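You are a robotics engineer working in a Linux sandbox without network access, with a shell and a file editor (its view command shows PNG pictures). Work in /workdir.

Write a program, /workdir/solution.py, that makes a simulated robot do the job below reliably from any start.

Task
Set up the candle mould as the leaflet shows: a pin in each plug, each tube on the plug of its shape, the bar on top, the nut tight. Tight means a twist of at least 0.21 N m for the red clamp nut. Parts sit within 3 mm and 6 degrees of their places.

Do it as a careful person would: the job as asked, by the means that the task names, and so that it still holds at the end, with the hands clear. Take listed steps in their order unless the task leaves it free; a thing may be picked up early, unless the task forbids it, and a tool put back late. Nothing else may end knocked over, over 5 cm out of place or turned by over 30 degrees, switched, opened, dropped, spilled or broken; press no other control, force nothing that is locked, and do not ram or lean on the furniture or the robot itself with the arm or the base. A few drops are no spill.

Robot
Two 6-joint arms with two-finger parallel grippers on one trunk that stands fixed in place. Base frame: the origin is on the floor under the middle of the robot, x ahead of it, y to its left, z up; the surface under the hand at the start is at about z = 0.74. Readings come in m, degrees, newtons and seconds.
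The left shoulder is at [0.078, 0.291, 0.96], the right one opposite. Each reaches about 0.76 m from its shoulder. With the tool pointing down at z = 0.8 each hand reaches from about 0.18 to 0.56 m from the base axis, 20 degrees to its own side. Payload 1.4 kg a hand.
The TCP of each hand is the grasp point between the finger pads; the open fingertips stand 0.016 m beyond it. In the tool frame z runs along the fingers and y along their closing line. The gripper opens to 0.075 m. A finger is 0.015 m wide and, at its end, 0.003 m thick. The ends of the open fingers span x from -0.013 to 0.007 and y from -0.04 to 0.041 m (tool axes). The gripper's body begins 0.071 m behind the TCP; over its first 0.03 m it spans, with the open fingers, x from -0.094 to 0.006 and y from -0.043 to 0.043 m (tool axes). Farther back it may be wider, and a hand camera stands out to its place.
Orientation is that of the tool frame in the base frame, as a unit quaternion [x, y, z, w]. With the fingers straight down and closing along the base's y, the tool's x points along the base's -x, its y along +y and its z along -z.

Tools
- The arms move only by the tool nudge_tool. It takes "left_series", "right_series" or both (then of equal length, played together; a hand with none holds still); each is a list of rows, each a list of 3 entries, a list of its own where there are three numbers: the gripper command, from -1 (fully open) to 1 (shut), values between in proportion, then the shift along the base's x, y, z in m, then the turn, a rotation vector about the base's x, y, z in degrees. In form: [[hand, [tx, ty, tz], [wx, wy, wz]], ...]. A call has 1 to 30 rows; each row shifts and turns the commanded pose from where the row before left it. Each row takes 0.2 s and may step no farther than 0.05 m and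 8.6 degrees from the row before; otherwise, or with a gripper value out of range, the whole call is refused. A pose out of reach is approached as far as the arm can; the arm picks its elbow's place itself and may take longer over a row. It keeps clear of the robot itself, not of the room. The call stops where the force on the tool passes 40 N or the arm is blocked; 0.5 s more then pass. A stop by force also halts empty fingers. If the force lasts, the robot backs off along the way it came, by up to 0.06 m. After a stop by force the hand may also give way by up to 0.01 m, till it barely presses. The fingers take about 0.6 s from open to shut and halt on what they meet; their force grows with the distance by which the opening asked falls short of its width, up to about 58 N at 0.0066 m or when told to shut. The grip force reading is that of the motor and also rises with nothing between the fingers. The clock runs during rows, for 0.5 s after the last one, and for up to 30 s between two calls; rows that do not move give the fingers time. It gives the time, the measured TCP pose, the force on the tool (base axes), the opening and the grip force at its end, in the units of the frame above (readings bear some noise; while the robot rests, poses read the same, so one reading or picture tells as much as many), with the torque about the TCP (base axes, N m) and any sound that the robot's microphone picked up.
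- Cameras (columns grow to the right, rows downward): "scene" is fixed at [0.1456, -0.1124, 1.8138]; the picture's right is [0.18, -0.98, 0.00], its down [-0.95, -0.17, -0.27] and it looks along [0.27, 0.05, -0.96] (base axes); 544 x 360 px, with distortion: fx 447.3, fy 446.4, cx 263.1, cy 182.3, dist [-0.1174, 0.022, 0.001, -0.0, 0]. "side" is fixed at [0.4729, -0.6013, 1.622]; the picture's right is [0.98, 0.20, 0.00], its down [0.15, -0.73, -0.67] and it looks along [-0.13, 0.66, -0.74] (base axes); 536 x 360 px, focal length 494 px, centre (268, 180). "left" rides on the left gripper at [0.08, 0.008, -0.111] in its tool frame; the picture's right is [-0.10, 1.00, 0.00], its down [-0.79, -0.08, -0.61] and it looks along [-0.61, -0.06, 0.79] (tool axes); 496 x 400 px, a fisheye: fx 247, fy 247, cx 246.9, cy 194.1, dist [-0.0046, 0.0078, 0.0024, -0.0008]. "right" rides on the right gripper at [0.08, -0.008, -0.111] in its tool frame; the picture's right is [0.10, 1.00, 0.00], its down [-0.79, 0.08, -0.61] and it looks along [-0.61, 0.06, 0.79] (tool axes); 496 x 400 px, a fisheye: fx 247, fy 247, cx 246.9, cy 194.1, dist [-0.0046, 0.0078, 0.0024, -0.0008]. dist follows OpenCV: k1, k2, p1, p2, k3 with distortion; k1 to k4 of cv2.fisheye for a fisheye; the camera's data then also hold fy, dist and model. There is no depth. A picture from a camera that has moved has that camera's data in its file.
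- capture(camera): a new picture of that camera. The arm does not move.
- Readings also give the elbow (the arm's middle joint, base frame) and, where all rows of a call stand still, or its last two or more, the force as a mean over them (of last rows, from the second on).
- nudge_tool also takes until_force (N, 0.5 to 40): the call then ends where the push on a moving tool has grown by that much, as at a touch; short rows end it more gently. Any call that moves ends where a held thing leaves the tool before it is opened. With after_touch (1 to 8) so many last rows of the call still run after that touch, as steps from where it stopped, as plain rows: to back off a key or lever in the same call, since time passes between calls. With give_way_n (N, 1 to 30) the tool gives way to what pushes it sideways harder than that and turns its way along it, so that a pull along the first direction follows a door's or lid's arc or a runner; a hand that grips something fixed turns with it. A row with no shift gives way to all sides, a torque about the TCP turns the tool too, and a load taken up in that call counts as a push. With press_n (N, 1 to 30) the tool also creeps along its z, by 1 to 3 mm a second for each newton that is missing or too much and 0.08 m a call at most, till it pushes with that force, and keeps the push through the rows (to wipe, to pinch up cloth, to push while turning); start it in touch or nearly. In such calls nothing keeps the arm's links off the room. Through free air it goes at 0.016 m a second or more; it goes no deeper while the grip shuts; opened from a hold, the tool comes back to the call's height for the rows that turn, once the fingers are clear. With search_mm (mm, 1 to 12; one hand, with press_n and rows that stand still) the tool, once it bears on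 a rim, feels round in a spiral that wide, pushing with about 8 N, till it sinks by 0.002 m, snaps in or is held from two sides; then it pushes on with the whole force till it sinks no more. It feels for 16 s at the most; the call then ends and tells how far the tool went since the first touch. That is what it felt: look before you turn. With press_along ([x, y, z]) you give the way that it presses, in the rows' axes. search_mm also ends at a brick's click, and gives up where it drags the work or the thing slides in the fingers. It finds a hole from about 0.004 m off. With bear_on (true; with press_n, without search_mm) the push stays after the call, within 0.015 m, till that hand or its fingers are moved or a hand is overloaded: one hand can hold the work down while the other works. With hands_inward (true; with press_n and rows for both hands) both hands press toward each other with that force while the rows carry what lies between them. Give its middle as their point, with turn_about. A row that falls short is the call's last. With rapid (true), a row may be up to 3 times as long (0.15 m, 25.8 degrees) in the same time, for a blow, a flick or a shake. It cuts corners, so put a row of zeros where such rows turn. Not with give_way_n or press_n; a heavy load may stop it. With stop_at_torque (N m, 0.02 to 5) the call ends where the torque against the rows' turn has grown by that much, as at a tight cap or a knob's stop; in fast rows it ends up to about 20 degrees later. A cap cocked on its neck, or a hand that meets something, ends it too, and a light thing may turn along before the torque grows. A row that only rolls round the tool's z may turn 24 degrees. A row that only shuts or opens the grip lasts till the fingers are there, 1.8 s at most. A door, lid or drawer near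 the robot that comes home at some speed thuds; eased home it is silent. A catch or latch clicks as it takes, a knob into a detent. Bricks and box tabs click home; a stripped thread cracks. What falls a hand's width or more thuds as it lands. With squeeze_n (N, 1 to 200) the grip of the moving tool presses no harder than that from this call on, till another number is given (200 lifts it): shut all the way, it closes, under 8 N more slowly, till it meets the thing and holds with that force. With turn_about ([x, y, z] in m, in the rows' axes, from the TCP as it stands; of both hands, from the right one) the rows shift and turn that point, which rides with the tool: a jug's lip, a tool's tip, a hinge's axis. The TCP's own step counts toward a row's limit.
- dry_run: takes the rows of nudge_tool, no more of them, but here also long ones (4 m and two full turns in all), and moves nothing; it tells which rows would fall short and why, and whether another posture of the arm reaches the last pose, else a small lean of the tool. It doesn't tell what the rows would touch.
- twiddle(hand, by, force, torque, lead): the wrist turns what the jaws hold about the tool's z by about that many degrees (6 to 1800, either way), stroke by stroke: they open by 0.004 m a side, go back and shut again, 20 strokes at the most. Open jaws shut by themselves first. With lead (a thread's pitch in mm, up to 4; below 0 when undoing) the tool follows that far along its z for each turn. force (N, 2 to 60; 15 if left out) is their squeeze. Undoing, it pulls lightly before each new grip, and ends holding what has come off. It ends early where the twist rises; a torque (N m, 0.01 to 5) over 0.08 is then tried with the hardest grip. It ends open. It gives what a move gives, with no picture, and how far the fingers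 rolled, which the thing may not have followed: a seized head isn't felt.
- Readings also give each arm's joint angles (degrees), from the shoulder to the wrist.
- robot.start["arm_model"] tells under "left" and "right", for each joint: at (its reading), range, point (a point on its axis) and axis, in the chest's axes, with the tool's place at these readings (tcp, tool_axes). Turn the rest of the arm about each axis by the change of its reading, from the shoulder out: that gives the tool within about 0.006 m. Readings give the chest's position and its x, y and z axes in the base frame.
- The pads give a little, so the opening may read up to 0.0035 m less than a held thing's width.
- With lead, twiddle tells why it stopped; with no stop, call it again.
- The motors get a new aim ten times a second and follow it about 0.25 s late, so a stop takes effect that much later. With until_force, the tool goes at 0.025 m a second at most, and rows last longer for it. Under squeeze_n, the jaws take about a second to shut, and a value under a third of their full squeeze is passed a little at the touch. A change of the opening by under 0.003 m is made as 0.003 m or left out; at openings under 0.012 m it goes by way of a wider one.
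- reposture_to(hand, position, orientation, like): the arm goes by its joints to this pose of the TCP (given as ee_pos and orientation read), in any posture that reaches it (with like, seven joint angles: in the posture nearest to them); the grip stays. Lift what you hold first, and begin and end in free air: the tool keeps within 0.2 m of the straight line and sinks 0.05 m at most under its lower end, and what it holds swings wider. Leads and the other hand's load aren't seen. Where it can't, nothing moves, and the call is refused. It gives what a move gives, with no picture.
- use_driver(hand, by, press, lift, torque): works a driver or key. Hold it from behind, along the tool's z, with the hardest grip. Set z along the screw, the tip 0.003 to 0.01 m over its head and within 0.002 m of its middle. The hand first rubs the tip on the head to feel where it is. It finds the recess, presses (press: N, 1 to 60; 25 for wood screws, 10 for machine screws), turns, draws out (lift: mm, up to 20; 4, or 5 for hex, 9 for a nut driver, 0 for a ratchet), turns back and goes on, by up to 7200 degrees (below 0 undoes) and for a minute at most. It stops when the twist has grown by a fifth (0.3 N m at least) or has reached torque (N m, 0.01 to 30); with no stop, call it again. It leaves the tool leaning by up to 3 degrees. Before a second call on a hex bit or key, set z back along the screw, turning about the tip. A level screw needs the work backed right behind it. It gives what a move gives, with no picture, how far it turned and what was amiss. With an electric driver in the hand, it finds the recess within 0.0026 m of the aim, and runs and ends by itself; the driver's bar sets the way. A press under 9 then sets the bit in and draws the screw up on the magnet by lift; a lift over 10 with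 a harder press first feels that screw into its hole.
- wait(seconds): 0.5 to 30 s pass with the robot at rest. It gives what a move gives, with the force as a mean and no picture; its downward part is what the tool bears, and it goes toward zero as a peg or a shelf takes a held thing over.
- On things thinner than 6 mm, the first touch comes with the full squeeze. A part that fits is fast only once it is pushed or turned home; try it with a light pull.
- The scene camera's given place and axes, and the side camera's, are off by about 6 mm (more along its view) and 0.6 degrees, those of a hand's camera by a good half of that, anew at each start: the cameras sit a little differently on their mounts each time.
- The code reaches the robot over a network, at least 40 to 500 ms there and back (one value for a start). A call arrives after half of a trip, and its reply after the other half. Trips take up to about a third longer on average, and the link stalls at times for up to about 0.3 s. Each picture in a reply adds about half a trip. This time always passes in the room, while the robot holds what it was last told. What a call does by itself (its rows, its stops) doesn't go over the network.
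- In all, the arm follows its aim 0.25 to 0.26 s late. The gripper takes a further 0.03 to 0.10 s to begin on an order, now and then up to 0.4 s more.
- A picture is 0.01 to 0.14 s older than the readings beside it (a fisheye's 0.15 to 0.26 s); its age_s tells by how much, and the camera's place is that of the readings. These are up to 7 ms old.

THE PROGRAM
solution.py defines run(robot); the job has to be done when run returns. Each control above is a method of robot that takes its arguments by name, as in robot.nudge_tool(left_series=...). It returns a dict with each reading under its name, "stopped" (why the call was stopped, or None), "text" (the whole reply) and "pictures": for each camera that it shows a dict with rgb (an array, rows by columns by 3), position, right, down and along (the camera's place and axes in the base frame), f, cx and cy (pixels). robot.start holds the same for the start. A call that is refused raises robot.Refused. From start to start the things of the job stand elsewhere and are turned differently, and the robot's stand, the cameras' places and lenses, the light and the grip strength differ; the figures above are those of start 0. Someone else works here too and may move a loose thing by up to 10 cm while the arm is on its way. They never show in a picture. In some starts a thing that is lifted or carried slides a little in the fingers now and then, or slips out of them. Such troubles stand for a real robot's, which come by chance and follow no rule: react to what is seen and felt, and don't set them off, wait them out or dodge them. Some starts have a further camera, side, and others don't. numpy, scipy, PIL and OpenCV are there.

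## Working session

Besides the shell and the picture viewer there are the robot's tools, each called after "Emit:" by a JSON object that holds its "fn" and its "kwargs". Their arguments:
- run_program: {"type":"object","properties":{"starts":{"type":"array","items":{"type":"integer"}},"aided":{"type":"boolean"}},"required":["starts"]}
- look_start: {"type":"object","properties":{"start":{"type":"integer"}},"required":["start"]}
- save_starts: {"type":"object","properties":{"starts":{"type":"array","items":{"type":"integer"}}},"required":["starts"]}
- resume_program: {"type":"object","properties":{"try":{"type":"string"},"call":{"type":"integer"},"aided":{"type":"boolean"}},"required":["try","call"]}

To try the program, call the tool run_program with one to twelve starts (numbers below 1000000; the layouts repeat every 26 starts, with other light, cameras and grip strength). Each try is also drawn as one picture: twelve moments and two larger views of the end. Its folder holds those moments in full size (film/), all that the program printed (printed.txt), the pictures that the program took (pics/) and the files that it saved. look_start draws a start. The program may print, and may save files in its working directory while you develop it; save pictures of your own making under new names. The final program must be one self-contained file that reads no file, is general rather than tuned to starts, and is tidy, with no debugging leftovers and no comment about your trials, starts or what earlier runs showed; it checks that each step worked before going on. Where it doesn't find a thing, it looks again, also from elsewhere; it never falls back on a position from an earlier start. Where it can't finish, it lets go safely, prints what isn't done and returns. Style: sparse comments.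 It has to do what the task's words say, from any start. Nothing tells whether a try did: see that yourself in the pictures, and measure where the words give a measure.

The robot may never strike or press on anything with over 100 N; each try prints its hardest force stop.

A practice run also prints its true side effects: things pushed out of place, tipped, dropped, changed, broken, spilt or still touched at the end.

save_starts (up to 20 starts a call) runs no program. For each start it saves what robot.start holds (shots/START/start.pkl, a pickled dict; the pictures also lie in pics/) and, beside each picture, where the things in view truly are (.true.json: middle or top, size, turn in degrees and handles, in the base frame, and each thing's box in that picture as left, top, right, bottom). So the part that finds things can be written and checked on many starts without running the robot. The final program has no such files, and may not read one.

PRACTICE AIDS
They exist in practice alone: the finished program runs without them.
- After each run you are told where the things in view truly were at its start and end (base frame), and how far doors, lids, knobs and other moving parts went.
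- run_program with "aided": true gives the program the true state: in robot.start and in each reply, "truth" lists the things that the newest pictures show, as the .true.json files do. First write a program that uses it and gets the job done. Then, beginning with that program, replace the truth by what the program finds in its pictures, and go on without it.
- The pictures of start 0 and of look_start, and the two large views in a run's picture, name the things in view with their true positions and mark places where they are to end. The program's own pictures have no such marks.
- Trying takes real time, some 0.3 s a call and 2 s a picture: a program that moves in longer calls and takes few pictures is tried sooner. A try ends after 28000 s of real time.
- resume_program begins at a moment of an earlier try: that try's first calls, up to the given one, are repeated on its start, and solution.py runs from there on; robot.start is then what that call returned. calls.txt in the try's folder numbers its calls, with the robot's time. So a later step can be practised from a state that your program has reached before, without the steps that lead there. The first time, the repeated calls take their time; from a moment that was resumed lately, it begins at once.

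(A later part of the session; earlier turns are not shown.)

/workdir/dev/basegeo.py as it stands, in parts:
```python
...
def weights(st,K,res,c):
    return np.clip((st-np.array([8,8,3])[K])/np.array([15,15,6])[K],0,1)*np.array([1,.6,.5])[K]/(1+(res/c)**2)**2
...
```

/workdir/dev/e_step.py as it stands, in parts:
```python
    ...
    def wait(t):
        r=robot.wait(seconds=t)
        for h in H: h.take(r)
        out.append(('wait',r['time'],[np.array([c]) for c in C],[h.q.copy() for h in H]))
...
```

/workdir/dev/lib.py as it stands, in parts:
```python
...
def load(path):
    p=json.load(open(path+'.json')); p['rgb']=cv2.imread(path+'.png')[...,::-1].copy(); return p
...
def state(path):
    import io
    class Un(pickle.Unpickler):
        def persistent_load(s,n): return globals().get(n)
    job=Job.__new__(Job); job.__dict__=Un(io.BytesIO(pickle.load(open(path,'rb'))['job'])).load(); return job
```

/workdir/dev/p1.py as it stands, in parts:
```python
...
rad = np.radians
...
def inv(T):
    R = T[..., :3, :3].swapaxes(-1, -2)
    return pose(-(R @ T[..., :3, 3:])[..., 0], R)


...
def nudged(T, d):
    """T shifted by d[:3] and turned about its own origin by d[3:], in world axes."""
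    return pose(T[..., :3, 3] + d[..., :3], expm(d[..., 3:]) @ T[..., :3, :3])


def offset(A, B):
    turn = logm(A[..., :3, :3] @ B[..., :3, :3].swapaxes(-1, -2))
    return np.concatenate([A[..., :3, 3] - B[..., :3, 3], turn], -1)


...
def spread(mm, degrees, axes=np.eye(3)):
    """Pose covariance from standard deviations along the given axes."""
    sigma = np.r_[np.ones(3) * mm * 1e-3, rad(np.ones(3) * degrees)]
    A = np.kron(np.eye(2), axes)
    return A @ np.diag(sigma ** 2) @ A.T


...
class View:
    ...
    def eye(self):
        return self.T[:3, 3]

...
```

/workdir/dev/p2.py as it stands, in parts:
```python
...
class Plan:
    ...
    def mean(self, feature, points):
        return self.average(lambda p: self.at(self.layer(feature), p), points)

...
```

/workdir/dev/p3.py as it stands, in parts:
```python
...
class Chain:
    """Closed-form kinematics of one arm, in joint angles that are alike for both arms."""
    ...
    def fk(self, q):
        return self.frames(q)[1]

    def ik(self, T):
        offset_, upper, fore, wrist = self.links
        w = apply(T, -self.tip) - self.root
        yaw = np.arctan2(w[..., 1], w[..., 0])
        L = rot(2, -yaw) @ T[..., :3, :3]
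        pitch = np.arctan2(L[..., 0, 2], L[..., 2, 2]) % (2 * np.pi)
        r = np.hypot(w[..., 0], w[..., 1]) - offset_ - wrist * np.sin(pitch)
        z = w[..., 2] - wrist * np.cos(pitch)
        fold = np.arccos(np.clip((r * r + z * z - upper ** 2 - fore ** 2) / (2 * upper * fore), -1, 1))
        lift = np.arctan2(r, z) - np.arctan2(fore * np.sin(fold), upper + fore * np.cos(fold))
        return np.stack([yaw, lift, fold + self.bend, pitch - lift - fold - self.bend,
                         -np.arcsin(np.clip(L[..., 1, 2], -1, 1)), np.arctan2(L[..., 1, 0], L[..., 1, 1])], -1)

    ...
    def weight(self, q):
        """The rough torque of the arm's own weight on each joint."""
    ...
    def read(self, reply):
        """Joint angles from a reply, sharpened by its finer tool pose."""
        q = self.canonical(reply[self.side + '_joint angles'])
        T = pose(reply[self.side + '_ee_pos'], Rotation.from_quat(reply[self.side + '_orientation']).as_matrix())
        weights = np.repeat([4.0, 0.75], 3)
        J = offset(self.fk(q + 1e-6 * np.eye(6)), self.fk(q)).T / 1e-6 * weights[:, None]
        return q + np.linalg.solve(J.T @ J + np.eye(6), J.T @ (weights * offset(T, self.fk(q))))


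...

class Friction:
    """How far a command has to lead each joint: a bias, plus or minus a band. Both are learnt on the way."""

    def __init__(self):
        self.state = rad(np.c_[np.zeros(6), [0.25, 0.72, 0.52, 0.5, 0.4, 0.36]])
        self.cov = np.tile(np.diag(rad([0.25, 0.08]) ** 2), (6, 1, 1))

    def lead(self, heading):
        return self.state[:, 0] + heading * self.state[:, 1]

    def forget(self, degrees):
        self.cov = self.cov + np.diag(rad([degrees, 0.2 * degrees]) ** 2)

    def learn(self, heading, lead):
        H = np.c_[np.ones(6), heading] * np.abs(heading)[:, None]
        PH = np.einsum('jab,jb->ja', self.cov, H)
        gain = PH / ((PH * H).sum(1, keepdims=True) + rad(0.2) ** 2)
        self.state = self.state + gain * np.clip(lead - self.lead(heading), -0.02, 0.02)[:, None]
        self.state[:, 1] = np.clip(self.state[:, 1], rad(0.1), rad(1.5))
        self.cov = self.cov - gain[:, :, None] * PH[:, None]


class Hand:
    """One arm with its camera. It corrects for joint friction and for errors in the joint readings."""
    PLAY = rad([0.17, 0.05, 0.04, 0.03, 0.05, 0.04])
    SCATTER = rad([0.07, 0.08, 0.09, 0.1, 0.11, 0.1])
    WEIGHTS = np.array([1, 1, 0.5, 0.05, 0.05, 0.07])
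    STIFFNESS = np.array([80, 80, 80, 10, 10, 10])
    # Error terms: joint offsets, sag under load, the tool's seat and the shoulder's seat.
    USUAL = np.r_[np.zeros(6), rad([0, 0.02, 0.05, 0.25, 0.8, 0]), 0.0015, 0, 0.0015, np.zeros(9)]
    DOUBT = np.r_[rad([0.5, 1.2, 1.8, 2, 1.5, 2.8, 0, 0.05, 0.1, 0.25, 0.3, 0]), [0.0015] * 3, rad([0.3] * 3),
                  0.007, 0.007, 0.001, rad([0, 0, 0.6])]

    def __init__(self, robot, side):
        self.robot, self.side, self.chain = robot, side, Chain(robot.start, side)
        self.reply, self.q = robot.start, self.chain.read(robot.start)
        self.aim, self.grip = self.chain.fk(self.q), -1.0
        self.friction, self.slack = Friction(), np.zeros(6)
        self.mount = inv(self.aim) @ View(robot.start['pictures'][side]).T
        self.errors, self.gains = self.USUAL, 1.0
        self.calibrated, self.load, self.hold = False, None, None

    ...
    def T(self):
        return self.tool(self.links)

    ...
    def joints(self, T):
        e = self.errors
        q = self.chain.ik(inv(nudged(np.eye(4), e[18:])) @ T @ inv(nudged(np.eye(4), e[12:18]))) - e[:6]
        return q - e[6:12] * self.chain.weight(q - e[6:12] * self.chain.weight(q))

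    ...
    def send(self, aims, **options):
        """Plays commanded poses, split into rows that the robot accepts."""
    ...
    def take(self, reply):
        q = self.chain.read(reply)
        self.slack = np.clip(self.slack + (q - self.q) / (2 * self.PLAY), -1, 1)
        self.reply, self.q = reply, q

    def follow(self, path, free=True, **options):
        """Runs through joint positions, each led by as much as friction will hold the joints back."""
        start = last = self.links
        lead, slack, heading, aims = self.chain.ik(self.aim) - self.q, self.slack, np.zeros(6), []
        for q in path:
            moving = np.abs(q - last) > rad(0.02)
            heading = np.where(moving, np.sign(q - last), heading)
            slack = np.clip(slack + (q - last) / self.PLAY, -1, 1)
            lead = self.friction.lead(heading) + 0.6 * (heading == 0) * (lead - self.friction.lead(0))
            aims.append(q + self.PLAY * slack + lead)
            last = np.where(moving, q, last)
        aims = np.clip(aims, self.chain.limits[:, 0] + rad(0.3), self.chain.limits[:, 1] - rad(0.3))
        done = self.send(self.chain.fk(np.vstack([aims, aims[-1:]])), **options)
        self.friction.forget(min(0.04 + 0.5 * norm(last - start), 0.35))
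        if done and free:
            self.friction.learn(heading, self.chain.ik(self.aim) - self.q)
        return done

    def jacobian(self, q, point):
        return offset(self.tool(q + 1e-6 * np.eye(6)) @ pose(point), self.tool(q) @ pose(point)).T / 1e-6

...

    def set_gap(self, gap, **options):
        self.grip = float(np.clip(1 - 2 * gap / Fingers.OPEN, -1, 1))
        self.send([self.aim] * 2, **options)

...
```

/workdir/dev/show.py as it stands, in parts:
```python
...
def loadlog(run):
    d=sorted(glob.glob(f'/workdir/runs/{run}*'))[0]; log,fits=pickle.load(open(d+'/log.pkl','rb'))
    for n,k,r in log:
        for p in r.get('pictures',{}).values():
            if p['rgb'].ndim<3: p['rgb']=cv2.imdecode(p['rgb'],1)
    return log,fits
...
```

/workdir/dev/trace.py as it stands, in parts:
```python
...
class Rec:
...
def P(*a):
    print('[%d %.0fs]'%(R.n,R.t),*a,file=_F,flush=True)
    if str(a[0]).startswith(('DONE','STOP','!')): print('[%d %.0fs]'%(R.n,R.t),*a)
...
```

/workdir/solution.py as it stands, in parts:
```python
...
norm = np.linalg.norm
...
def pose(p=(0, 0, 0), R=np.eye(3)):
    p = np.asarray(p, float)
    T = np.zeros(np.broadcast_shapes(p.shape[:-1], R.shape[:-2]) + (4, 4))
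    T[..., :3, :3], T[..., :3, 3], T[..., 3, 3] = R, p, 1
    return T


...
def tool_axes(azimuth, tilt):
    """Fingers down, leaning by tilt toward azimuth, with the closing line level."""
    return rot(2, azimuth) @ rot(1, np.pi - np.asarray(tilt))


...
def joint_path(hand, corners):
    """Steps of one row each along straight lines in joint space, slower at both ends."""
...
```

```bash
cd /workdir/dev
cat > f1.py <<'EOF'
from show import *
class Fake:
    def __init__(s,start): s.start=start
def moves(run):
    log,fits=loadlog(run); start=log[0][2]; H={s:Hand(Fake(start),s) for s in ('left','right')}; out=[]
    for i,(n,k,r) in enumerate(log[1:],1):
        if n!='nudge_tool': continue
        side='left' if 'left_series' in k else 'right'; h=H[side]; A=[h.chain.ik(h.aim)]
        for row in k[side+'_series']:
            h.aim=nudged(h.aim,np.r_[row[1],rad(row[2])]); A.append(h.chain.ik(h.aim))
        A=np.array(A); q0=h.q; h.take(r); d=np.diff(A,axis=0)
        if r['stopped'] or 'out of reach' in r['text']: h.aim=h.chain.fk(h.q); continue
        if np.abs(d).max()<1e-6: continue
        # backlash simulation for heading and last run length
        band=rad([.22,.8,.5,.4,.38,.3]); x=A[0]-np.clip(A[0]-q0,-band,band); head=np.zeros(6); run_=np.zeros(6)
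        for a in A[1:]:
            nx=np.clip(x,a-band,a+band); s=np.sign(nx-x); run_=np.where(s==0,run_,np.where(s==head,run_,0)+np.abs(nx-x)); head=np.where(s==0,head,s); x=nx
        inside=np.abs(A[-1]-x)<band-rad(0.03)
        out.append(dict(i=i,side=side,q=h.q,q0=q0,lead=A[-1]-h.q,head=head*~inside,run=run_,n=len(A)-1,chain=h.chain,gap=h.gap,grip=r[side+'_grip_force'],speed=np.abs(d[-3:]).max(0)))
    return out
if __name__=='__main__':
    D={r:moves(r) for r in ('010_start8','010_start0','010_start2','009_start0')}
    pickle.dump({r:[{k:v for k,v in m.items()} for m in M] for r,M in D.items()},open('/tmp/moves.pkl','wb'))
    for r,M in D.items():
        for side in ('left','right'):
            m=[x for x in M if x['side']==side and x['grip']<5]
            L=np.degrees([x['lead'] for x in m]); Hd=np.array([x['head']*(x['run']>rad(0.8)) for x in m]); W=np.array([x['chain'].weight(x['q']) for x in m])
            print(r,side,len(m))
            for j in range(6):
                k=Hd[:,j]!=0
                X=np.c_[np.ones(k.sum()),Hd[k,j]]; c=np.linalg.lstsq(X,L[k,j],rcond=None)[0]; s1=(L[k,j]-X@c).std()
                w=W[k,j]-W[k,j].mean(); X=np.c_[X,w,Hd[k,j]*w]; c2=np.linalg.lstsq(X,L[k,j],rcond=None)[0]
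                print('  J%d n=%d'%(j+1,k.sum()),c.round(2),'sd %.2f'%s1,'| w %.1f+-%.1f'%(W[k,j].mean(),w.std()),c2.round(3),'sd %.2f'%(L[k,j]-X@c2).std())
EOF
python3 f1.py
```

```text
Traceback (most recent call last):
  File "/workdir/dev/f1.py", line 22, in <module>
    D={r:moves(r) for r in ('010_start8','010_start0','010_start2','009_start0')}
         ~~~~~^^^
  File "/workdir/dev/f1.py", line 5, in moves
    log,fits=loadlog(run); start=log[0][2]; H={s:Hand(Fake(start),s) for s in ('left','right')}; out=[]
             ~~~~~~~^^^^^
  File "/workdir/dev/show.py", line 5, in loadlog
    d=sorted(glob.glob(f'/workdir/runs/{run}*'))[0]; log,fits=pickle.load(open(d+'/log.pkl','rb'))
                                                                          ~~~~^^^^^^^^^^^^^^^^^^^
FileNotFoundError: [Errno 2] No such file or directory: '/workdir/runs/009_start0/log.pkl'
```

```bash
cd /workdir/dev; sed -i "s/,'009_start0')/)/" f1.py; python3 f1.py
```

```text
010_start8 left 26
  J1 n=12 [0.   0.28] sd 0.14 | w 0.0+-0.0 [0.005 0.282 0.    0.   ] sd 0.14
  J2 n=20 [0.08 0.65] sd 0.26 | w 8.8+-2.9 [ 0.025  0.743 -0.06   0.026] sd 0.17
  J3 n=21 [-0.17  0.47] sd 0.31 | w 5.4+-0.3 [-0.167  0.503  0.375  0.024] sd 0.29
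  J4 n=21 [0.05 0.52] sd 0.27 | w 0.6+-0.3 [ 0.071  0.504 -0.324  0.312] sd 0.24
  J5 n=13 [0.03 0.51] sd 0.14 | w -0.1+-0.1 [ 0.034  0.486 -0.538  0.061] sd 0.13
  J6 n=15 [0.05 0.44] sd 0.10 | w 0.0+-0.0 [0.047 0.436 0.    0.   ] sd 0.10
010_start8 right 48
  J1 n=24 [-0.05  0.22] sd 0.17 | w 0.0+-0.0 [-0.047  0.224  0.     0.   ] sd 0.17
  J2 n=35 [-0.08  0.73] sd 0.23 | w 8.7+-2.7 [-0.13   0.752 -0.011  0.065] sd 0.16
  J3 n=36 [-0.04  0.48] sd 0.30 | w 5.4+-0.4 [-0.06   0.49   0.024 -0.091] sd 0.30
  J4 n=38 [-0.04  0.45] sd 0.26 | w 0.7+-0.2 [-0.041  0.448  0.039 -0.023] sd 0.26
  J5 n=20 [-0.02  0.43] sd 0.16 | w -0.0+-0.1 [-0.018  0.415 -0.614  0.204] sd 0.14
  J6 n=18 [0.01 0.36] sd 0.24 | w 0.0+-0.0 [0.007 0.361 0.    0.   ] sd 0.24
010_start0 left 32
  J1 n=13 [-0.04  0.24] sd 0.10 | w 0.0+-0.0 [-0.039  0.237  0.     0.   ] sd 0.10
  J2 n=23 [-0.03  0.87] sd 0.32 | w 9.1+-3.4 [-0.088  0.872 -0.     0.068] sd 0.23
  J3 n=24 [-0.13  0.65] sd 0.47 | w 5.6+-0.4 [-0.108  0.647 -0.006  0.155] sd 0.46
  J4 n=24 [0.06 0.59] sd 0.38 | w 0.7+-0.3 [ 0.08   0.589 -0.115  0.469] sd 0.36
  J5 n=10 [-0.03  0.36] sd 0.12 | w 0.0+-0.1 [0.035 0.355 0.23  1.404] sd 0.09
  J6 n=11 [-0.05  0.33] sd 0.22 | w 0.0+-0.0 [-0.05  0.33  0.    0.  ] sd 0.22
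010_start0 right 19
  J1 n=14 [-0.02  0.29] sd 0.11 | w 0.0+-0.0 [-0.02   0.293  0.     0.   ] sd 0.11
  J2 n=18 [-0.03  0.66] sd 0.20 | w 8.2+-2.8 [-0.069  0.665 -0.01   0.05 ] sd 0.14
  J3 n=18 [-0.08  0.5 ] sd 0.28 | w 5.5+-0.4 [-0.021  0.437 -0.348  0.276] sd 0.25
  J4 n=16 [-0.    0.54] sd 0.21 | w 0.7+-0.2 [0.023 0.565 0.178 0.202] sd 0.20
  J5 n=10 [0.01 0.34] sd 0.15 | w 0.0+-0.1 [-0.085  0.257 -0.805 -1.056] sd 0.12
  J6 n=11 [0.03 0.37] sd 0.13 | w 0.0+-0.0 [0.035 0.371 0.    0.   ] sd 0.13
010_start2 left 9
  J1 n=8 [0.02 0.3 ] sd 0.09 | w 0.0+-0.0 [0.021 0.301 0.    0.   ] sd 0.09
  J2 n=7 [-0.01  0.59] sd 0.12 | w 6.8+-2.9 [-0.028  0.659 -0.038  0.013] sd 0.09
  J3 n=8 [0.04 0.3 ] sd 0.26 | w 5.6+-0.2 [-0.19   0.465 -2.741  3.859] sd 0.08
  J4 n=7 [-0.17  0.39] sd 0.20 | w 0.6+-0.3 [-0.105  0.329 -0.329  0.328] sd 0.16
  J5 n=7 [0.1 0.4] sd 0.14 | w -0.0+-0.1 [ 0.161  0.278 -2.22   0.966] sd 0.07
  J6 n=8 [-0.08  0.38] sd 0.13 | w 0.0+-0.0 [-0.085  0.383  0.     0.   ] sd 0.13
010_start2 right 25
  J1 n=14 [-0.04  0.15] sd 0.09 | w 0.0+-0.0 [-0.042  0.153  0.     0.   ] sd 0.09
  J2 n=20 [-0.02  0.71] sd 0.26 | w 8.3+-2.4 [-0.016  0.706  0.016  0.082] sd 0.18
  J3 n=19 [-0.21  0.62] sd 0.22 | w 5.5+-0.5 [-0.136  0.575 -0.12   0.257] sd 0.20
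  J4 n=19 [-0.01  0.51] sd 0.39 | w 0.9+-0.2 [ 0.004  0.473 -0.872  0.538] sd 0.32
  J5 n=13 [-0.04  0.31] sd 0.12 | w -0.0+-0.1 [-0.069  0.293 -0.494 -0.638] sd 0.11
  J6 n=12 [-0.03  0.25] sd 0.15 | w 0.0+-0.0 [-0.03   0.253  0.     0.   ] sd 0.15
```

```bash
cd /workdir/dev; cat > f2.py <<'EOF'
from show import *
D=pickle.load(open('/tmp/moves.pkl','rb')) if 0 else None
import f1
D={r:f1.moves(r) for r in ('010_start8','010_start0','010_start2')}
K=np.array([80,80,80,10,10,10])
def rows(x,minrun=0.8):
    ch=x['chain']; q=x['q']; J=offset(ch.fk(q+1e-6*np.eye(6)),ch.fk(q)).T/1e-6; Ji=np.linalg.inv(J)
    R=Ji@spread(0.6,0.12)@Ji.T+np.eye(6)*rad(0.05)**2
    k=(x['head']!=0)&(x['run']>rad(minrun))
    W=np.linalg.inv(np.linalg.cholesky(R[np.ix_(k,k)])) if k.any() else None
    return k,W,np.abs(ch.weight(q)),J
def design(x):
    k,W,w,J=rows(x)
    if W is None: return None
    X=np.c_[np.diag(x['head']),np.diag(x['head']*w)[:,1:5]]
    return W@rad(X[k]),W@x['lead'][k],W@(J[2]/K)[k]
ALL=[]
for r,M in D.items():
    for side in ('left','right'):
        E=[d for d in (design(x) for x in M if x['side']==side and x['grip']<5) if d]
        X=np.vstack([e[0] for e in E]); y=np.concatenate([e[1] for e in E]); ALL.append((X,y))
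def rob(X,y):
    w=np.ones(len(y))
    for _ in range(8):
        c=np.linalg.lstsq(X*w[:,None],y*w,rcond=None)[0]; r=y-X@c; w=1/np.sqrt(1+(r/2)**2)
    return c,r,np.sqrt(np.diag(np.linalg.pinv((X*w[:,None]).T@(X*w[:,None]))))
c,r,sd=rob(np.vstack([a for a,b in ALL]),np.concatenate([b for a,b in ALL])); print(c,sd,'rms',r.std(),'mad',1.48*np.median(np.abs(r)))
for X,y in ALL:
    S=X[:,:6]*c[:6]; S[:,1:5]+=X[:,6:]*c[6:]
    s,r,sd=rob(S,y); print(s.round(2),sd.round(2),'rms %.2f mad %.2f'%(r.std(),1.48*np.median(np.abs(r))))
print('payloads')
for r,M in D.items():
    G={}
    for x in M:
        if x['grip']>15:
            d=design(x)
            if d: G.setdefault((x['side'],round(x['gap']*1e3)),[]).append((d[2],d[1]-d[0]@c))
    for g,E in G.items(): print(r,g,[round(a@b/(a@a),2) for a,b in E if a@a>4][:12])
EOF
python3 f2.py
```

```text
[ 0.247  0.341 -0.47   0.182  0.356  0.343  0.042  0.174  0.46   0.445] [0.012 0.034 0.143 0.037 0.023 0.018 0.004 0.026 0.052 0.209] rms 1.247086375377868 mad 1.1575495226306154
[1.09 0.89 1.06 1.2  1.17 1.19] [0.12 0.04 0.06 0.08 0.1  0.11] rms 1.26 mad 1.19
[0.89 0.97 1.07 0.95 0.93 0.87] [0.09 0.03 0.05 0.05 0.08 0.11] rms 1.24 mad 1.02
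[1.13 1.09 0.96 1.   1.07 0.97] [0.12 0.04 0.07 0.08 0.11 0.14] rms 1.42 mad 1.17
[1.12 1.04 1.04 1.01 0.82 1.02] [0.12 0.04 0.06 0.07 0.12 0.13] rms 0.98 mad 0.84
[1.12 0.92 0.87 0.82 1.14 1.18] [0.15 0.06 0.1  0.12 0.13 0.16] rms 0.86 mad 0.87
[0.65 1.04 0.88 0.9  0.82 0.84] [0.11 0.04 0.08 0.09 0.1  0.13] rms 1.09 mad 1.02
payloads
010_start8 ('right', 3) [np.float64(0.75), np.float64(0.67), np.float64(0.4), np.float64(0.24), np.float64(0.0), np.float64(-0.96), np.float64(0.54), np.float64(0.58), np.float64(0.46), np.float64(0.07), np.float64(0.05), np.float64(0.32)]
010_start8 ('left', 41) [np.float64(1.41), np.float64(1.25), np.float64(0.97), np.float64(1.19), np.float64(1.2), np.float64(2.55)]
010_start8 ('left', 36) [np.float64(1.17), np.float64(1.17), np.float64(1.1), np.float64(1.03), np.float64(0.79)]
010_start8 ('left', 46) [np.float64(1.44), np.float64(1.21), np.float64(1.25), np.float64(1.07), np.float64(1.26)]
010_start8 ('right', 43) [np.float64(0.97), np.float64(1.1), np.float64(1.17), np.float64(0.8), np.float64(0.84), np.float64(-0.2)]
010_start8 ('right', 17) [np.float64(1.69), np.float64(1.77), np.float64(1.63), np.float64(1.34), np.float64(1.52), np.float64(1.38), np.float64(0.98), np.float64(0.95), np.float64(1.09), np.float64(1.54), np.float64(1.41), np.float64(2.01)]
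010_start8 ('right', 30) [np.float64(0.79), np.float64(0.82)]
010_start0 ('right', 3) [np.float64(0.59), np.float64(0.51), np.float64(0.54), np.float64(0.07), np.float64(0.36), np.float64(0.05), np.float64(0.62), np.float64(0.43), np.float64(-0.25), np.float64(0.22), np.float64(0.16)]
010_start0 ('left', 3) [np.float64(0.54), np.float64(0.21), np.float64(0.2), np.float64(0.29), np.float64(0.17), np.float64(-0.51), np.float64(-0.3), np.float64(0.33), np.float64(0.26), np.float64(0.28), np.float64(0.23), np.float64(-0.29)]
010_start0 ('left', 41) [np.float64(1.34), np.float64(1.14)]
010_start2 ('right', 2) [np.float64(0.39), np.float64(0.52), np.float64(-0.08), np.float64(-0.1), np.float64(0.14), np.float64(-0.22), np.float64(0.3), np.float64(0.5), np.float64(0.48), np.float64(-0.29), np.float64(0.23), np.float64(0.03)]
010_start2 ('right', 3) [np.float64(0.45), np.float64(0.54), np.float64(0.21), np.float64(0.13), np.float64(0.16)]
```

```bash
cd /workdir/dev; mkdir -p old; cp p?.py old/; python3 - <<'EOF'
s=open('p3.py').read()
a=s.index('class Friction:'); b=s.index('class Hand:')
s=s[:a]+'''class Lead:
    """How far a command has to lead the joints, for their friction and for the weight in the hand.

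    A Kalman filter learns a scale for each joint's friction, and that weight.
    """
    STIFFNESS = np.array([80, 80, 80, 10, 10, 10])
    IDLE, PER_TORQUE = rad([0.25, 0.34, 0.05, 0.18, 0.36, 0.34]), rad([0, 0.042, 0.08, 0.46, 0.45, 0])

    def __init__(self, chain):
        self.chain, self.state, self.cov = chain, np.r_[np.ones(6), 0.0], np.diag([0.12 ** 2] * 6 + [0])

    def carry(self, weight):
        self.cov[6], self.cov[:, 6] = 0, 0
        self.state[6], self.cov[6, 6] = weight, 0.25 ** 2 * (weight > 0)

    def terms(self, q, heading):
        band = self.IDLE + self.PER_TORQUE * np.abs(self.chain.weight(q))
        return np.c_[np.diag(heading * band), self.chain.jacobian(q)[2] / self.STIFFNESS]

    def at(self, q, heading):
        return self.terms(q, heading) @ self.state

    def learn(self, q, heading, seen):
        H, back = self.terms(q, heading), np.linalg.inv(self.chain.jacobian(q))
        self.cov += np.diag([0.015 ** 2] * 6 + [0])
        S = H @ self.cov @ H.T + back @ spread(0.7, 0.13) @ back.T + rad(0.06) ** 2 * np.eye(6)
        miss = seen - H @ self.state
        gain = self.cov @ H.T @ np.linalg.inv(S) / max(1, miss @ np.linalg.solve(S, miss) / 10)
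        self.state, self.cov = self.state + gain @ miss, self.cov - gain @ H @ self.cov


'''+s[b:]
s=s.replace('''    def ik(self, T):''','''    def jacobian(self, q):
        return offset(self.fk(q + 1e-6 * np.eye(6)), self.fk(q)).T / 1e-6

    def ik(self, T):''')
s=s.replace("J = offset(self.fk(q + 1e-6 * np.eye(6)), self.fk(q)).T / 1e-6 * weights[:, None]","J = self.jacobian(q) * weights[:, None]")
s=s.replace('''    SCATTER = rad([0.07, 0.08, 0.09, 0.1, 0.11, 0.1])
    WEIGHTS = np.array([1, 1, 0.5, 0.05, 0.05, 0.07])
    STIFFNESS = np.array([80, 80, 80, 10, 10, 10])
''','')
s=s.replace("self.friction, self.slack = Friction(), np.zeros(6)","self.lead, self.slack = Lead(self.chain), np.zeros(6)")
a=s.index('    def follow(self'); b=s.index('    def set_gap(')
s=s[:a]+'''    def follow(self, path, free=True, prime=2, extra=0.1, **options):
        """Runs through joint positions, each led by as much as friction will hold the joints back.

        A short pull the other way comes first, so that every joint starts from the edge of its friction band.
        """
        start, slack = self.links, self.slack
        travel = np.array(path) - start
        first = (np.abs(travel) > rad(0.05)).argmax(0)
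        heading = np.where(np.abs(travel).max(0) > rad(0.05), np.sign(travel[first, range(6)]), np.where(slack < 0, -1, 1))
        aims, last = [self.q + self.lead.at(start, -heading) - rad(extra) * heading] * prime, start
        for q in path:
            turned = (last - q) * heading > rad(0.05)
            heading = np.where(turned, -heading, heading)
            ahead = np.maximum((q - last) * heading, 0) * heading
            last, slack = last + ahead, np.clip(slack + ahead / self.PLAY, -1, 1)
            aims.append(q + self.PLAY * slack + self.lead.at(q, heading))
        aims = np.clip(aims, self.chain.limits[:, 0] + rad(0.3), self.chain.limits[:, 1] - rad(0.3))
        done = self.send(self.chain.fk(np.vstack([aims, aims[-1:]])), **options)
        if done and free:
            self.lead.learn(self.q, heading, self.chain.ik(self.aim) - self.q)
        return done

    def pushing(self, T, point, force, torque=(0, 0, 0)):
        """The joint aims with which a point of the tool, held at T, exerts this force and torque."""
        q = self.joints(T)
        wrench = np.r_[force, torque + np.cross(T[:3, :3] @ point, force)]
        return q + wrench @ self.chain.jacobian(q) / Lead.STIFFNESS

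    def line(self, T, step=0.012, **options):
        """A straight move that slows down at its end."""
        d = offset(T, self.T)
        n = int(max(norm(d[:3]), 0.2 * norm(d[3:])) / step) + 1
        t = np.r_[np.arange(1, n) / n, 1 - 0.4 / n, 1 - 0.12 / n, 1][:, None]
        return self.follow(self.joints(nudged(self.T, d * t)), **options)

'''+s[b:]
open('p3.py','w').write(s)
EOF
cat > e_prime.py <<'EOF'
def run(robot):
    global R
    R=Rec(robot); rnd=np.random.default_rng(1); out=[]
    h=Hand(R,'right')
    for T0 in (pose((0.36,-0.3,1.0),tool_axes(0,rad(10))),pose((0.58,-0.25,1.02),tool_axes(rad(-10),rad(35)))):
        h.follow(joint_path(h,[h.links,h.joints(T0)])[0]); print(np.degrees(h.q))
        for k in range(80):
            prime,extra=[(0,0),(1,0.1),(2,0.1),(2,0.4)][k%4]
            T=nudged(T0,np.r_[rnd.normal(0,0.001,2),0.004*(k//4%2)+rnd.normal(0,0.001),rnd.normal(0,0.003,3)])
            h.line(T,0.004,prime=prime,extra=extra)
            out.append((k%4,offset(h.chain.fk(h.links),h.chain.fk(h.joints(T)))*U,h.lead.state.copy()))
        for v in range(4):
            E=np.array([e for a,e,_ in out[-80:] if a==v]); print(v,'rms',np.sqrt((E**2).mean(0)).round(2).tolist(),'max',np.abs(E[:,:3]).max().round(2))
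        print(h.lead.state.round(2).tolist())
EOF
{ cat p[1-4].py; sed -n '1,/^def _wrap/p' trace.py | head -n -1; cat e_prime.py; } > ../solution.py
```

```text
(no output)
```

Emit:
{"fn": "run_program", "kwargs": {"starts": [1,3], "aided": true}}

```text
start 1: the program ran to its end; ended at 289 s after 162 calls; force stops 0; side effects: none; picture: runs/016_start1/film.png
truly, at the start (base frame, m): wick pin middle [0.406, -0.287, 0.793], turned -97.0 degrees; wick pin middle [0.442, -0.291, 0.793], turned -97.0 degrees; wick pin middle [0.478, -0.295, 0.793], turned -97.0 degrees; wick pin middle [0.514, -0.299, 0.793], turned -97.0 degrees; round mould tube middle [0.6, 0.209, 0.775], turned -155.0 degrees; square mould tube middle [0.518, 0.173, 0.775], turned 175.0 degrees; oval mould tube middle [0.39, 0.217, 0.775], turned 42.0 degrees; hexagonal mould tube middle [0.573, 0.089, 0.775], turned -1.0 degrees; wick bar middle [0.358, -0.043, 0.745], turned -78.0 degrees; red clamp nut middle [0.324, -0.246, 0.747], turned -68.0 degrees; green ring tile middle [0.349, -0.439, 0.754], turned -98.0 degrees; orange ring tile middle [0.349, -0.527, 0.754], turned -82.0 degrees; candle mould base middle [0.48, -0.055, 0.796], turned -90.0 degrees; indigo ring tile middle [0.349, -0.615, 0.754], turned -82.0 degrees; teal ring tile middle [0.423, -0.439, 0.754], turned -86.0 degrees; yellow ring tile middle [0.423, -0.527, 0.754], turned -98.0 degrees
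truly, at the end (base frame, m): wick pin middle [0.406, -0.287, 0.793], turned -97.0 degrees; wick pin middle [0.442, -0.291, 0.793], turned -97.0 degrees; wick pin middle [0.478, -0.295, 0.793], turned -97.0 degrees; wick pin middle [0.514, -0.299, 0.793], turned -97.0 degrees; round mould tube middle [0.6, 0.209, 0.775], turned -155.0 degrees; square mould tube middle [0.518, 0.173, 0.775], turned 175.0 degrees; oval mould tube middle [0.39, 0.217, 0.775], turned 42.0 degrees; hexagonal mould tube middle [0.573, 0.089, 0.775], turned -1.0 degrees; wick bar middle [0.358, -0.043, 0.745], turned -78.0 degrees; red clamp nut middle [0.324, -0.246, 0.747], turned -68.0 degrees; wick pin block middle [0.459, -0.291, 0.753], turned -97.0 degrees; candle mould base middle [0.48, -0.055, 0.796], turned -90.0 degrees; leaflet middle [0.711, -0.055, 0.873], turned -90.0 degrees; red ring tile middle [0.571, -0.439, 0.754], turned -86.0 degrees; violet ring tile middle [0.497, -0.439, 0.754], turned -90.0 degrees; teal ring tile middle [0.423, -0.439, 0.754], turned -86.0 degrees
[ 0.2  7.  91.3 71.7 -0.5  0.1]
0 rms [0.7, 0.47, 0.98, 0.12, 0.19, 0.13] max 1.72
1 rms [0.88, 0.46, 0.94, 0.12, 0.24, 0.13] max 2.3
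2 rms [0.69, 0.32, 0.79, 0.1, 0.24, 0.1] max 1.42
3 rms [0.64, 0.49, 0.87, 0.07, 0.22, 0.15] max 1.91
[0.94, 1.1, 1.13, 1.19, 0.81, 0.75, 0.0]
[ 7.7 38.6 46.8 59.7 10.1 14.5]
0 rms [0.56, 0.55, 2.76, 0.14, 0.35, 0.14] max 6.74
1 rms [1.23, 0.53, 2.43, 0.13, 0.34, 0.11] max 5.14
2 rms [0.75, 0.61, 2.41, 0.12, 0.3, 0.15] max 4.83
3 rms [0.95, 0.49, 2.62, 0.08, 0.31, 0.13] max 4.9
[0.9, 1.01, 0.77, 0.76, 0.76, 0.88, 0.0]

start 3: the program ran to its end; ended at 290 s after 162 calls; force stops 0; side effects: none; picture: runs/016_start3/film.png
truly, at the start (base frame, m): wick pin middle [0.44, -0.191, 0.793], turned -96.0 degrees; wick pin middle [0.476, -0.195, 0.793], turned -96.0 degrees; wick pin middle [0.512, -0.198, 0.793], turned -96.0 degrees; wick pin middle [0.548, -0.202, 0.793], turned -96.0 degrees; round mould tube middle [0.472, 0.197, 0.775], turned -5.0 degrees; square mould tube middle [0.542, 0.207, 0.775], turned -42.0 degrees; oval mould tube middle [0.619, 0.004, 0.775], turned 122.0 degrees; hexagonal mould tube middle [0.384, 0.259, 0.775], turned -27.0 degrees; wick bar middle [0.374, -0.087, 0.745], turned -98.0 degrees; red clamp nut middle [0.477, -0.28, 0.747], turned -178.0 degrees; orange ring tile middle [0.399, -0.477, 0.754], turned -82.0 degrees; indigo ring tile middle [0.399, -0.565, 0.754], turned -82.0 degrees; green ring tile middle [0.399, -0.389, 0.754], turned -98.0 degrees; yellow ring tile middle [0.473, -0.477, 0.754], turned -98.0 degrees; magenta ring tile middle [0.473, -0.565, 0.754], turned -98.0 degrees; teal ring tile middle [0.473, -0.389, 0.754], turned -86.0 degrees
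truly, at the end (base frame, m): wick pin middle [0.44, -0.191, 0.793], turned -96.0 degrees; wick pin middle [0.476, -0.195, 0.793], turned -96.0 degrees; wick pin middle [0.512, -0.198, 0.793], turned -96.0 degrees; wick pin middle [0.548, -0.202, 0.793], turned -96.0 degrees; round mould tube middle [0.472, 0.197, 0.775], turned -5.0 degrees; square mould tube middle [0.542, 0.207, 0.775], turned -42.0 degrees; oval mould tube middle [0.619, 0.004, 0.775], turned 122.0 degrees; hexagonal mould tube middle [0.384, 0.259, 0.775], turned -27.0 degrees; wick bar middle [0.374, -0.087, 0.745], turned -98.0 degrees; red clamp nut middle [0.477, -0.28, 0.747], turned -178.0 degrees; wick pin block middle [0.493, -0.195, 0.753], turned -96.0 degrees; violet ring tile middle [0.547, -0.389, 0.754], turned -90.0 degrees; red ring tile middle [0.621, -0.389, 0.754], turned -86.0 degrees; teal ring tile middle [0.473, -0.389, 0.754], turned -86.0 degrees; green ring tile middle [0.399, -0.389, 0.754], turned -98.0 degrees; leaflet middle [0.761, -0.005, 0.873], turned -90.0 degrees
[ 0.1  7.1 91.1 71.8 -0.3  0.2]
0 rms [0.56, 0.31, 1.09, 0.09, 0.23, 0.15] max 2.71
1 rms [0.42, 0.41, 0.73, 0.08, 0.17, 0.12] max 1.6
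2 rms [0.36, 0.34, 0.86, 0.1, 0.26, 0.13] max 1.64
3 rms [0.47, 0.32, 0.88, 0.09, 0.18, 0.15] max 1.58
[1.11, 1.18, 1.21, 1.1, 1.1, 0.71, 0.0]
[ 7.7 38.8 46.3 60.3 10.1 14.3]
0 rms [0.5, 0.71, 1.94, 0.11, 0.26, 0.11] max 3.52
1 rms [1.01, 0.37, 2.03, 0.08, 0.3, 0.11] max 4.53
2 rms [0.87, 0.5, 2.52, 0.14, 0.31, 0.09] max 6.08
3 rms [0.95, 0.46, 2.76, 0.12, 0.38, 0.13] max 4.86
[1.01, 1.12, 0.84, 0.7, 0.89, 0.72, 0.0]
```

```bash
cd /workdir/dev; cat > e_prime.py <<'EOF'
def run(robot):
    global R
    R=Rec(robot); rnd=np.random.default_rng(1); out=[]
    h=Hand(R,'right')
    T0=pose((0.58,-0.25,1.02),tool_axes(rad(-10),rad(35)))
    h.follow(joint_path(h,[h.links,h.joints(T0)])[0]); q0=h.joints(T0)
    # raw joint-space probes: swing all joints to an edge plus travel d, with different time profiles
    band=h.lead.at(q0,np.ones(6))
    sgn=np.array([1,1,-1,1,1,1.]); sg2=np.array([1,1,1,-1,1,1.])
    profiles={'1':[1],'2':[.5,1],'4':[.25,.5,.75,1],'e':[.5,.8,.93,.98,1],'8':list(np.linspace(0,1,9)[1:])}
    for rep in range(2):
      for S in (sgn,sg2):
        for d in (0.15,0.6):
          for name,t in profiles.items():
            for s in (1,-1):
                a=h.chain.ik(h.aim); b=q0+s*S*(band+rad(d)); qa=h.q
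                h.send(h.chain.fk(np.array([a+(b-a)*x for x in t+[1]])))
                lead=h.chain.ik(h.aim)-h.q
                out.append((name,d,s*S,lead,h.q-qa))
                if s==-1 and name=='8':
                    h.take(R.wait(seconds=2)); P('wait drift',np.degrees(h.chain.ik(h.aim)-h.q-lead).round(2).tolist())
    print('band',np.degrees(band).round(2).tolist())
    for d in (0.15,0.6):
        for name in profiles:
            E=np.degrees([l*s for n,dd,s,l,_ in out if n==name and dd==d]); print(d,name,E.mean(0).round(2).tolist(),E.std(0).round(2).tolist())
    _pk.dump(out,open('out.pkl','wb'))
EOF
{ cat p[1-4].py; sed -n '1,/^def _wrap/p' trace.py | head -n -1; cat e_prime.py; } > ../solution.py
```

```text
(no output)
```

Emit:
{"fn": "run_program", "kwargs": {"starts": [1], "aided": true}}

```text
start 1: the program ran to its end; ended at 158 s after 89 calls; force stops 0; side effects: none; picture: runs/017_start1/film.png
truly, at the start (base frame, m): wick pin middle [0.406, -0.287, 0.793], turned -97.0 degrees; wick pin middle [0.442, -0.291, 0.793], turned -97.0 degrees; wick pin middle [0.478, -0.295, 0.793], turned -97.0 degrees; wick pin middle [0.514, -0.299, 0.793], turned -97.0 degrees; round mould tube middle [0.6, 0.209, 0.775], turned -155.0 degrees; square mould tube middle [0.518, 0.173, 0.775], turned 175.0 degrees; oval mould tube middle [0.39, 0.217, 0.775], turned 42.0 degrees; hexagonal mould tube middle [0.573, 0.089, 0.775], turned -1.0 degrees; wick bar middle [0.358, -0.043, 0.745], turned -78.0 degrees; red clamp nut middle [0.324, -0.246, 0.747], turned -68.0 degrees; green ring tile middle [0.349, -0.439, 0.754], turned -98.0 degrees; orange ring tile middle [0.349, -0.527, 0.754], turned -82.0 degrees; candle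 mould base middle [0.48, -0.055, 0.796], turned -90.0 degrees; indigo ring tile middle [0.349, -0.615, 0.754], turned -82.0 degrees; teal ring tile middle [0.423, -0.439, 0.754], turned -86.0 degrees; yellow ring tile middle [0.423, -0.527, 0.754], turned -98.0 degrees
truly, at the end (base frame, m): wick pin middle [0.406, -0.287, 0.793], turned -97.0 degrees; wick pin middle [0.442, -0.291, 0.793], turned -97.0 degrees; wick pin middle [0.478, -0.295, 0.793], turned -97.0 degrees; wick pin middle [0.514, -0.299, 0.793], turned -97.0 degrees; round mould tube middle [0.6, 0.209, 0.775], turned -155.0 degrees; square mould tube middle [0.518, 0.173, 0.775], turned 175.0 degrees; oval mould tube middle [0.39, 0.217, 0.775], turned 42.0 degrees; hexagonal mould tube middle [0.573, 0.089, 0.775], turned -1.0 degrees; wick bar middle [0.358, -0.043, 0.745], turned -78.0 degrees; red clamp nut middle [0.324, -0.246, 0.747], turned -68.0 degrees; candle mould base middle [0.48, -0.055, 0.796], turned -90.0 degrees; wick pin block middle [0.459, -0.291, 0.753], turned -97.0 degrees; leaflet middle [0.711, -0.055, 0.873], turned -90.0 degrees; red ring tile middle [0.571, -0.439, 0.754], turned -86.0 degrees; violet ring tile middle [0.497, -0.439, 0.754], turned -90.0 degrees; teal ring tile middle [0.423, -0.439, 0.754], turned -86.0 degrees
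band [0.25, 0.76, 0.52, 0.56, 0.39, 0.34]
0.15 1 [0.25, 0.91, 0.2, 0.27, 0.25, 0.32] [0.18, 0.31, 0.7, 0.46, 0.26, 0.22]
0.15 2 [0.23, 0.81, 0.3, 0.33, 0.33, 0.32] [0.08, 0.27, 0.73, 0.42, 0.15, 0.1]
0.15 4 [0.17, 0.81, 0.35, 0.27, 0.19, 0.29] [0.05, 0.16, 0.56, 0.37, 0.06, 0.06]
0.15 e [0.22, 0.81, 0.24, 0.21, 0.34, 0.27] [0.03, 0.23, 0.51, 0.37, 0.09, 0.08]
0.15 8 [0.2, 0.83, 0.35, 0.29, 0.27, 0.24] [0.06, 0.26, 0.6, 0.45, 0.12, 0.06]
0.6 1 [0.31, 0.99, 0.62, 0.51, 0.3, 0.47] [0.12, 0.26, 0.92, 0.58, 0.14, 0.11]
0.6 2 [0.25, 0.91, 0.43, 0.4, 0.31, 0.36] [0.08, 0.35, 0.73, 0.48, 0.13, 0.07]
0.6 4 [0.17, 0.92, 0.64, 0.59, 0.32, 0.28] [0.04, 0.21, 0.5, 0.32, 0.13, 0.12]
0.6 e [0.2, 0.98, 0.21, 0.34, 0.37, 0.27] [0.04, 0.15, 0.59, 0.39, 0.12, 0.1]
0.6 8 [0.2, 1.06, 0.19, 0.23, 0.28, 0.33] [0.05, 0.25, 0.68, 0.51, 0.11, 0.1]
```

```bash
cd /workdir/dev; cat ../runs/017_start1/trace.txt | head -8; python3 - <<'EOF'
from show import *
out=pickle.load(open('/workdir/runs/017_start1/out.pkl','rb'))
st=pickle.load(open('/workdir/shots/1/start.pkl','rb')); ch=Chain(st,'right'); q=rad([7.7,38.6,46.8,59.7,10.1,14.5]); J=ch.jacobian(q); U=np.repeat([1e3,57.3],3)
print(ch.weight(q))
Ji=np.linalg.inv(J); R=Ji@spread(.6,.12)@Ji.T+np.eye(6)*rad(.04)**2; W=np.linalg.inv(np.linalg.cholesky(R)); print(np.degrees(np.sqrt(np.diag(R))))
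np.set_printoptions(precision=2)
for d in (.15,.6):
    E=[o for o in out if o[1]==d]
    X=np.vstack([W@np.diag(o[2]) for o in E]); y=np.concatenate([W@o[3] for o in E]); c=np.linalg.lstsq(X,y,rcond=None)[0]; print(d,np.degrees(c))
    for name in ('1','2','4','e','8'):
        C=np.array([J@(o[3]-o[2]*c)*U for o in E if o[0]==name]); print(name,np.sqrt((C**2).mean(0)))
for o in out[:20]+out[20:30]: print(o[0],o[1],o[2],np.degrees(o[3]),np.degrees(o[4]))
EOF
```

```text
[12 24s] wait drift [0.02, 0.04, -0.03, 0.0, -0.0, 0.01]
[23 43s] wait drift [0.01, -0.0, -0.01, -0.01, -0.0, 0.0]
[34 62s] wait drift [0.01, 0.06, -0.01, 0.05, 0.02, -0.01]
[45 81s] wait drift [0.01, -0.01, 0.07, -0.03, -0.0, 0.01]
[56 100s] wait drift [0.02, 0.02, -0.07, 0.03, -0.0, 0.0]
[67 120s] wait drift [0.01, 0.05, -0.05, 0.06, 0.04, 0.04]
[78 139s] wait drift [0.01, -0.01, -0.01, -0.03, 0.01, 0.0]
[89 158s] wait drift [0.01, 0.04, -0.07, 0.02, -0.0, 0.0]
[ 0.    10.992  5.821  0.889 -0.089  0.   ]
[0.095 0.316 0.614 0.403 0.156 0.139]
0.15 [0.21 0.74 0.26 0.26 0.28 0.27]
1 [0.64 1.35 2.06 0.12 0.25 0.14]
2 [0.87 0.62 2.41 0.12 0.26 0.12]
4 [0.49 0.47 1.79 0.1  0.15 0.09]
e [0.53 0.24 2.37 0.11 0.25 0.08]
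8 [0.41 0.5  2.18 0.1  0.22 0.08]
0.6 [0.22 0.88 0.32 0.36 0.31 0.33]
1 [0.82 1.23 4.32 0.12 0.49 0.09]
2 [0.58 0.52 2.59 0.09 0.26 0.09]
4 [0.43 0.67 1.46 0.13 0.18 0.1 ]
e [0.6  0.52 1.96 0.09 0.16 0.13]
8 [0.5  0.38 1.85 0.12 0.19 0.08]
1 0.15 [ 1.  1. -1.  1.  1.  1.] [ 0.12  0.94 -0.95  0.86  0.27  0.13] [ 0.02  0.02 -0.1   0.27  0.05  0.21]
1 0.15 [-1. -1.  1. -1. -1. -1.] [-0.19 -0.42 -0.68  0.14 -0.04 -0.35] [-0.49 -0.46  1.07 -0.71 -0.76 -0.49]
2 0.15 [ 1.  1. -1.  1.  1.  1.] [ 0.25  1.36 -1.92  1.21  0.31  0.33] [ 0.36  0.04 -0.11  0.36  0.73  0.29]
2 0.15 [-1. -1.  1. -1. -1. -1.] [-0.17 -0.4  -0.41 -0.26 -0.11 -0.27] [-0.38 -0.07 -0.16  0.04 -0.67 -0.38]
4 0.15 [ 1.  1. -1.  1.  1.  1.] [ 0.18  1.17 -1.22  0.8   0.28  0.31] [ 0.45  0.25 -0.53  0.37  0.69  0.4 ]
4 0.15 [-1. -1.  1. -1. -1. -1.] [-0.18 -0.63  0.04 -0.13 -0.09 -0.23] [-0.44 -0.02  0.09 -0.49 -0.71 -0.43]
e 0.15 [ 1.  1. -1.  1.  1.  1.] [ 0.22  0.85 -0.83  0.79  0.4   0.21] [ 0.4   0.34 -0.47  0.51  0.6   0.54]
e 0.15 [-1. -1.  1. -1. -1. -1.] [-0.25 -0.87  0.29 -0.27 -0.45 -0.27] [-0.34 -0.1   0.22 -0.37 -0.24 -0.5 ]
8 0.15 [ 1.  1. -1.  1.  1.  1.] [ 0.15  0.73 -0.95  0.68  0.13  0.24] [ 0.41  0.23 -0.1   0.48  0.5   0.47]
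8 0.15 [-1. -1.  1. -1. -1. -1.] [-0.27 -1.14  0.52 -0.56 -0.14 -0.27] [-0.39  0.05 -0.12 -0.2  -0.81 -0.46]
1 0.6 [ 1.  1. -1.  1.  1.  1.] [ 0.3   1.18 -1.44  1.03  0.26  0.55] [ 0.7  -0.04  0.17  0.28  1.13  0.61]
1 0.6 [-1. -1.  1. -1. -1. -1.] [-0.09 -0.73 -0.14 -0.17 -0.21 -0.31] [-1.31 -0.78  0.9  -1.1  -1.51 -1.01]
2 0.6 [ 1.  1. -1.  1.  1.  1.] [ 0.35  1.5  -1.83  1.42  0.57  0.48] [ 1.25  0.46 -0.5   0.72  1.2   1.08]
2 0.6 [-1. -1.  1. -1. -1. -1.] [-0.19 -1.24  0.74 -0.68 -0.22 -0.31] [-1.16  0.05 -0.38 -0.21 -1.2  -1.09]
4 0.6 [ 1.  1. -1.  1.  1.  1.] [ 0.22  1.14 -1.06  0.92  0.57  0.26] [ 1.29  0.31 -0.39  0.71  1.2   1.31]
4 0.6 [-1. -1.  1. -1. -1. -1.] [-0.12 -0.9   0.15 -0.29 -0.19 -0.11] [-1.36 -0.65  0.98 -1.1  -1.22 -1.5 ]
e 0.6 [ 1.  1. -1.  1.  1.  1.] [ 0.19  1.04 -1.05  0.94  0.38  0.37] [ 1.4   0.75 -0.99  1.08  1.42  1.39]
e 0.6 [-1. -1.  1. -1. -1. -1.] [-0.21 -0.94  0.44 -0.49 -0.32 -0.19] [-1.31 -0.71  0.7  -0.87 -1.29 -1.32]
8 0.6 [ 1.  1. -1.  1.  1.  1.] [ 0.17  1.05 -0.94  0.84  0.27  0.34] [ 1.33  0.7  -0.81  0.98  1.4   1.35]
8 0.6 [-1. -1.  1. -1. -1. -1.] [-0.2  -0.6  -0.25 -0.12 -0.21 -0.2 ] [-1.33 -1.04  1.51 -1.35 -1.5  -1.34]
1 0.15 [ 1.  1.  1. -1.  1.  1.] [ 0.54  1.26 -0.54  0.09  0.6   0.7 ] [ 0.51  0.39 -0.14  0.23  0.71  0.52]
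1 0.15 [-1. -1. -1.  1. -1. -1.] [-0.11 -0.81 -0.58  0.39 -0.23 -0.25] [-0.15  0.24 -1.27  1.11 -0.25 -0.02]
2 0.15 [ 1.  1.  1. -1.  1.  1.] [ 0.14  0.86 -0.16 -0.05  0.18  0.3 ] [ 0.54  0.16  0.89 -0.97  0.67  0.41]
2 0.15 [-1. -1. -1.  1. -1. -1.] [-0.31 -0.81 -0.56  0.4  -0.25 -0.27] [-0.35 -0.16 -0.9   0.97 -0.65 -0.39]
4 0.15 [ 1.  1.  1. -1.  1.  1.] [ 0.13  0.85 -0.26  0.16  0.24  0.22] [ 0.35  0.17  1.01 -1.17  0.59  0.48]
4 0.15 [-1. -1. -1.  1. -1. -1.] [-0.2  -0.63 -0.63  0.24 -0.17 -0.24] [-0.46 -0.35 -0.95  1.33 -0.67 -0.51]
e 0.15 [ 1.  1.  1. -1.  1.  1.] [ 0.22  0.44 -0.06  0.17  0.3   0.21] [ 0.38  0.76  0.74 -1.35  0.61  0.52]
e 0.15 [-1. -1. -1.  1. -1. -1.] [-0.28 -1.22 -0.09 -0.04 -0.45 -0.35] [-0.3  -0.17 -1.28  1.63 -0.33 -0.4 ]
8 0.15 [ 1.  1.  1. -1.  1.  1.] [ 0.21  0.52  0.22 -0.25  0.42  0.29] [ 0.31  0.1   1.   -1.21  0.21  0.32]
8 0.15 [-1. -1. -1.  1. -1. -1.] [-0.29 -1.18  0.51 -0.27 -0.47 -0.34] [-0.29 -0.13 -1.6   1.45 -0.19 -0.33]
```

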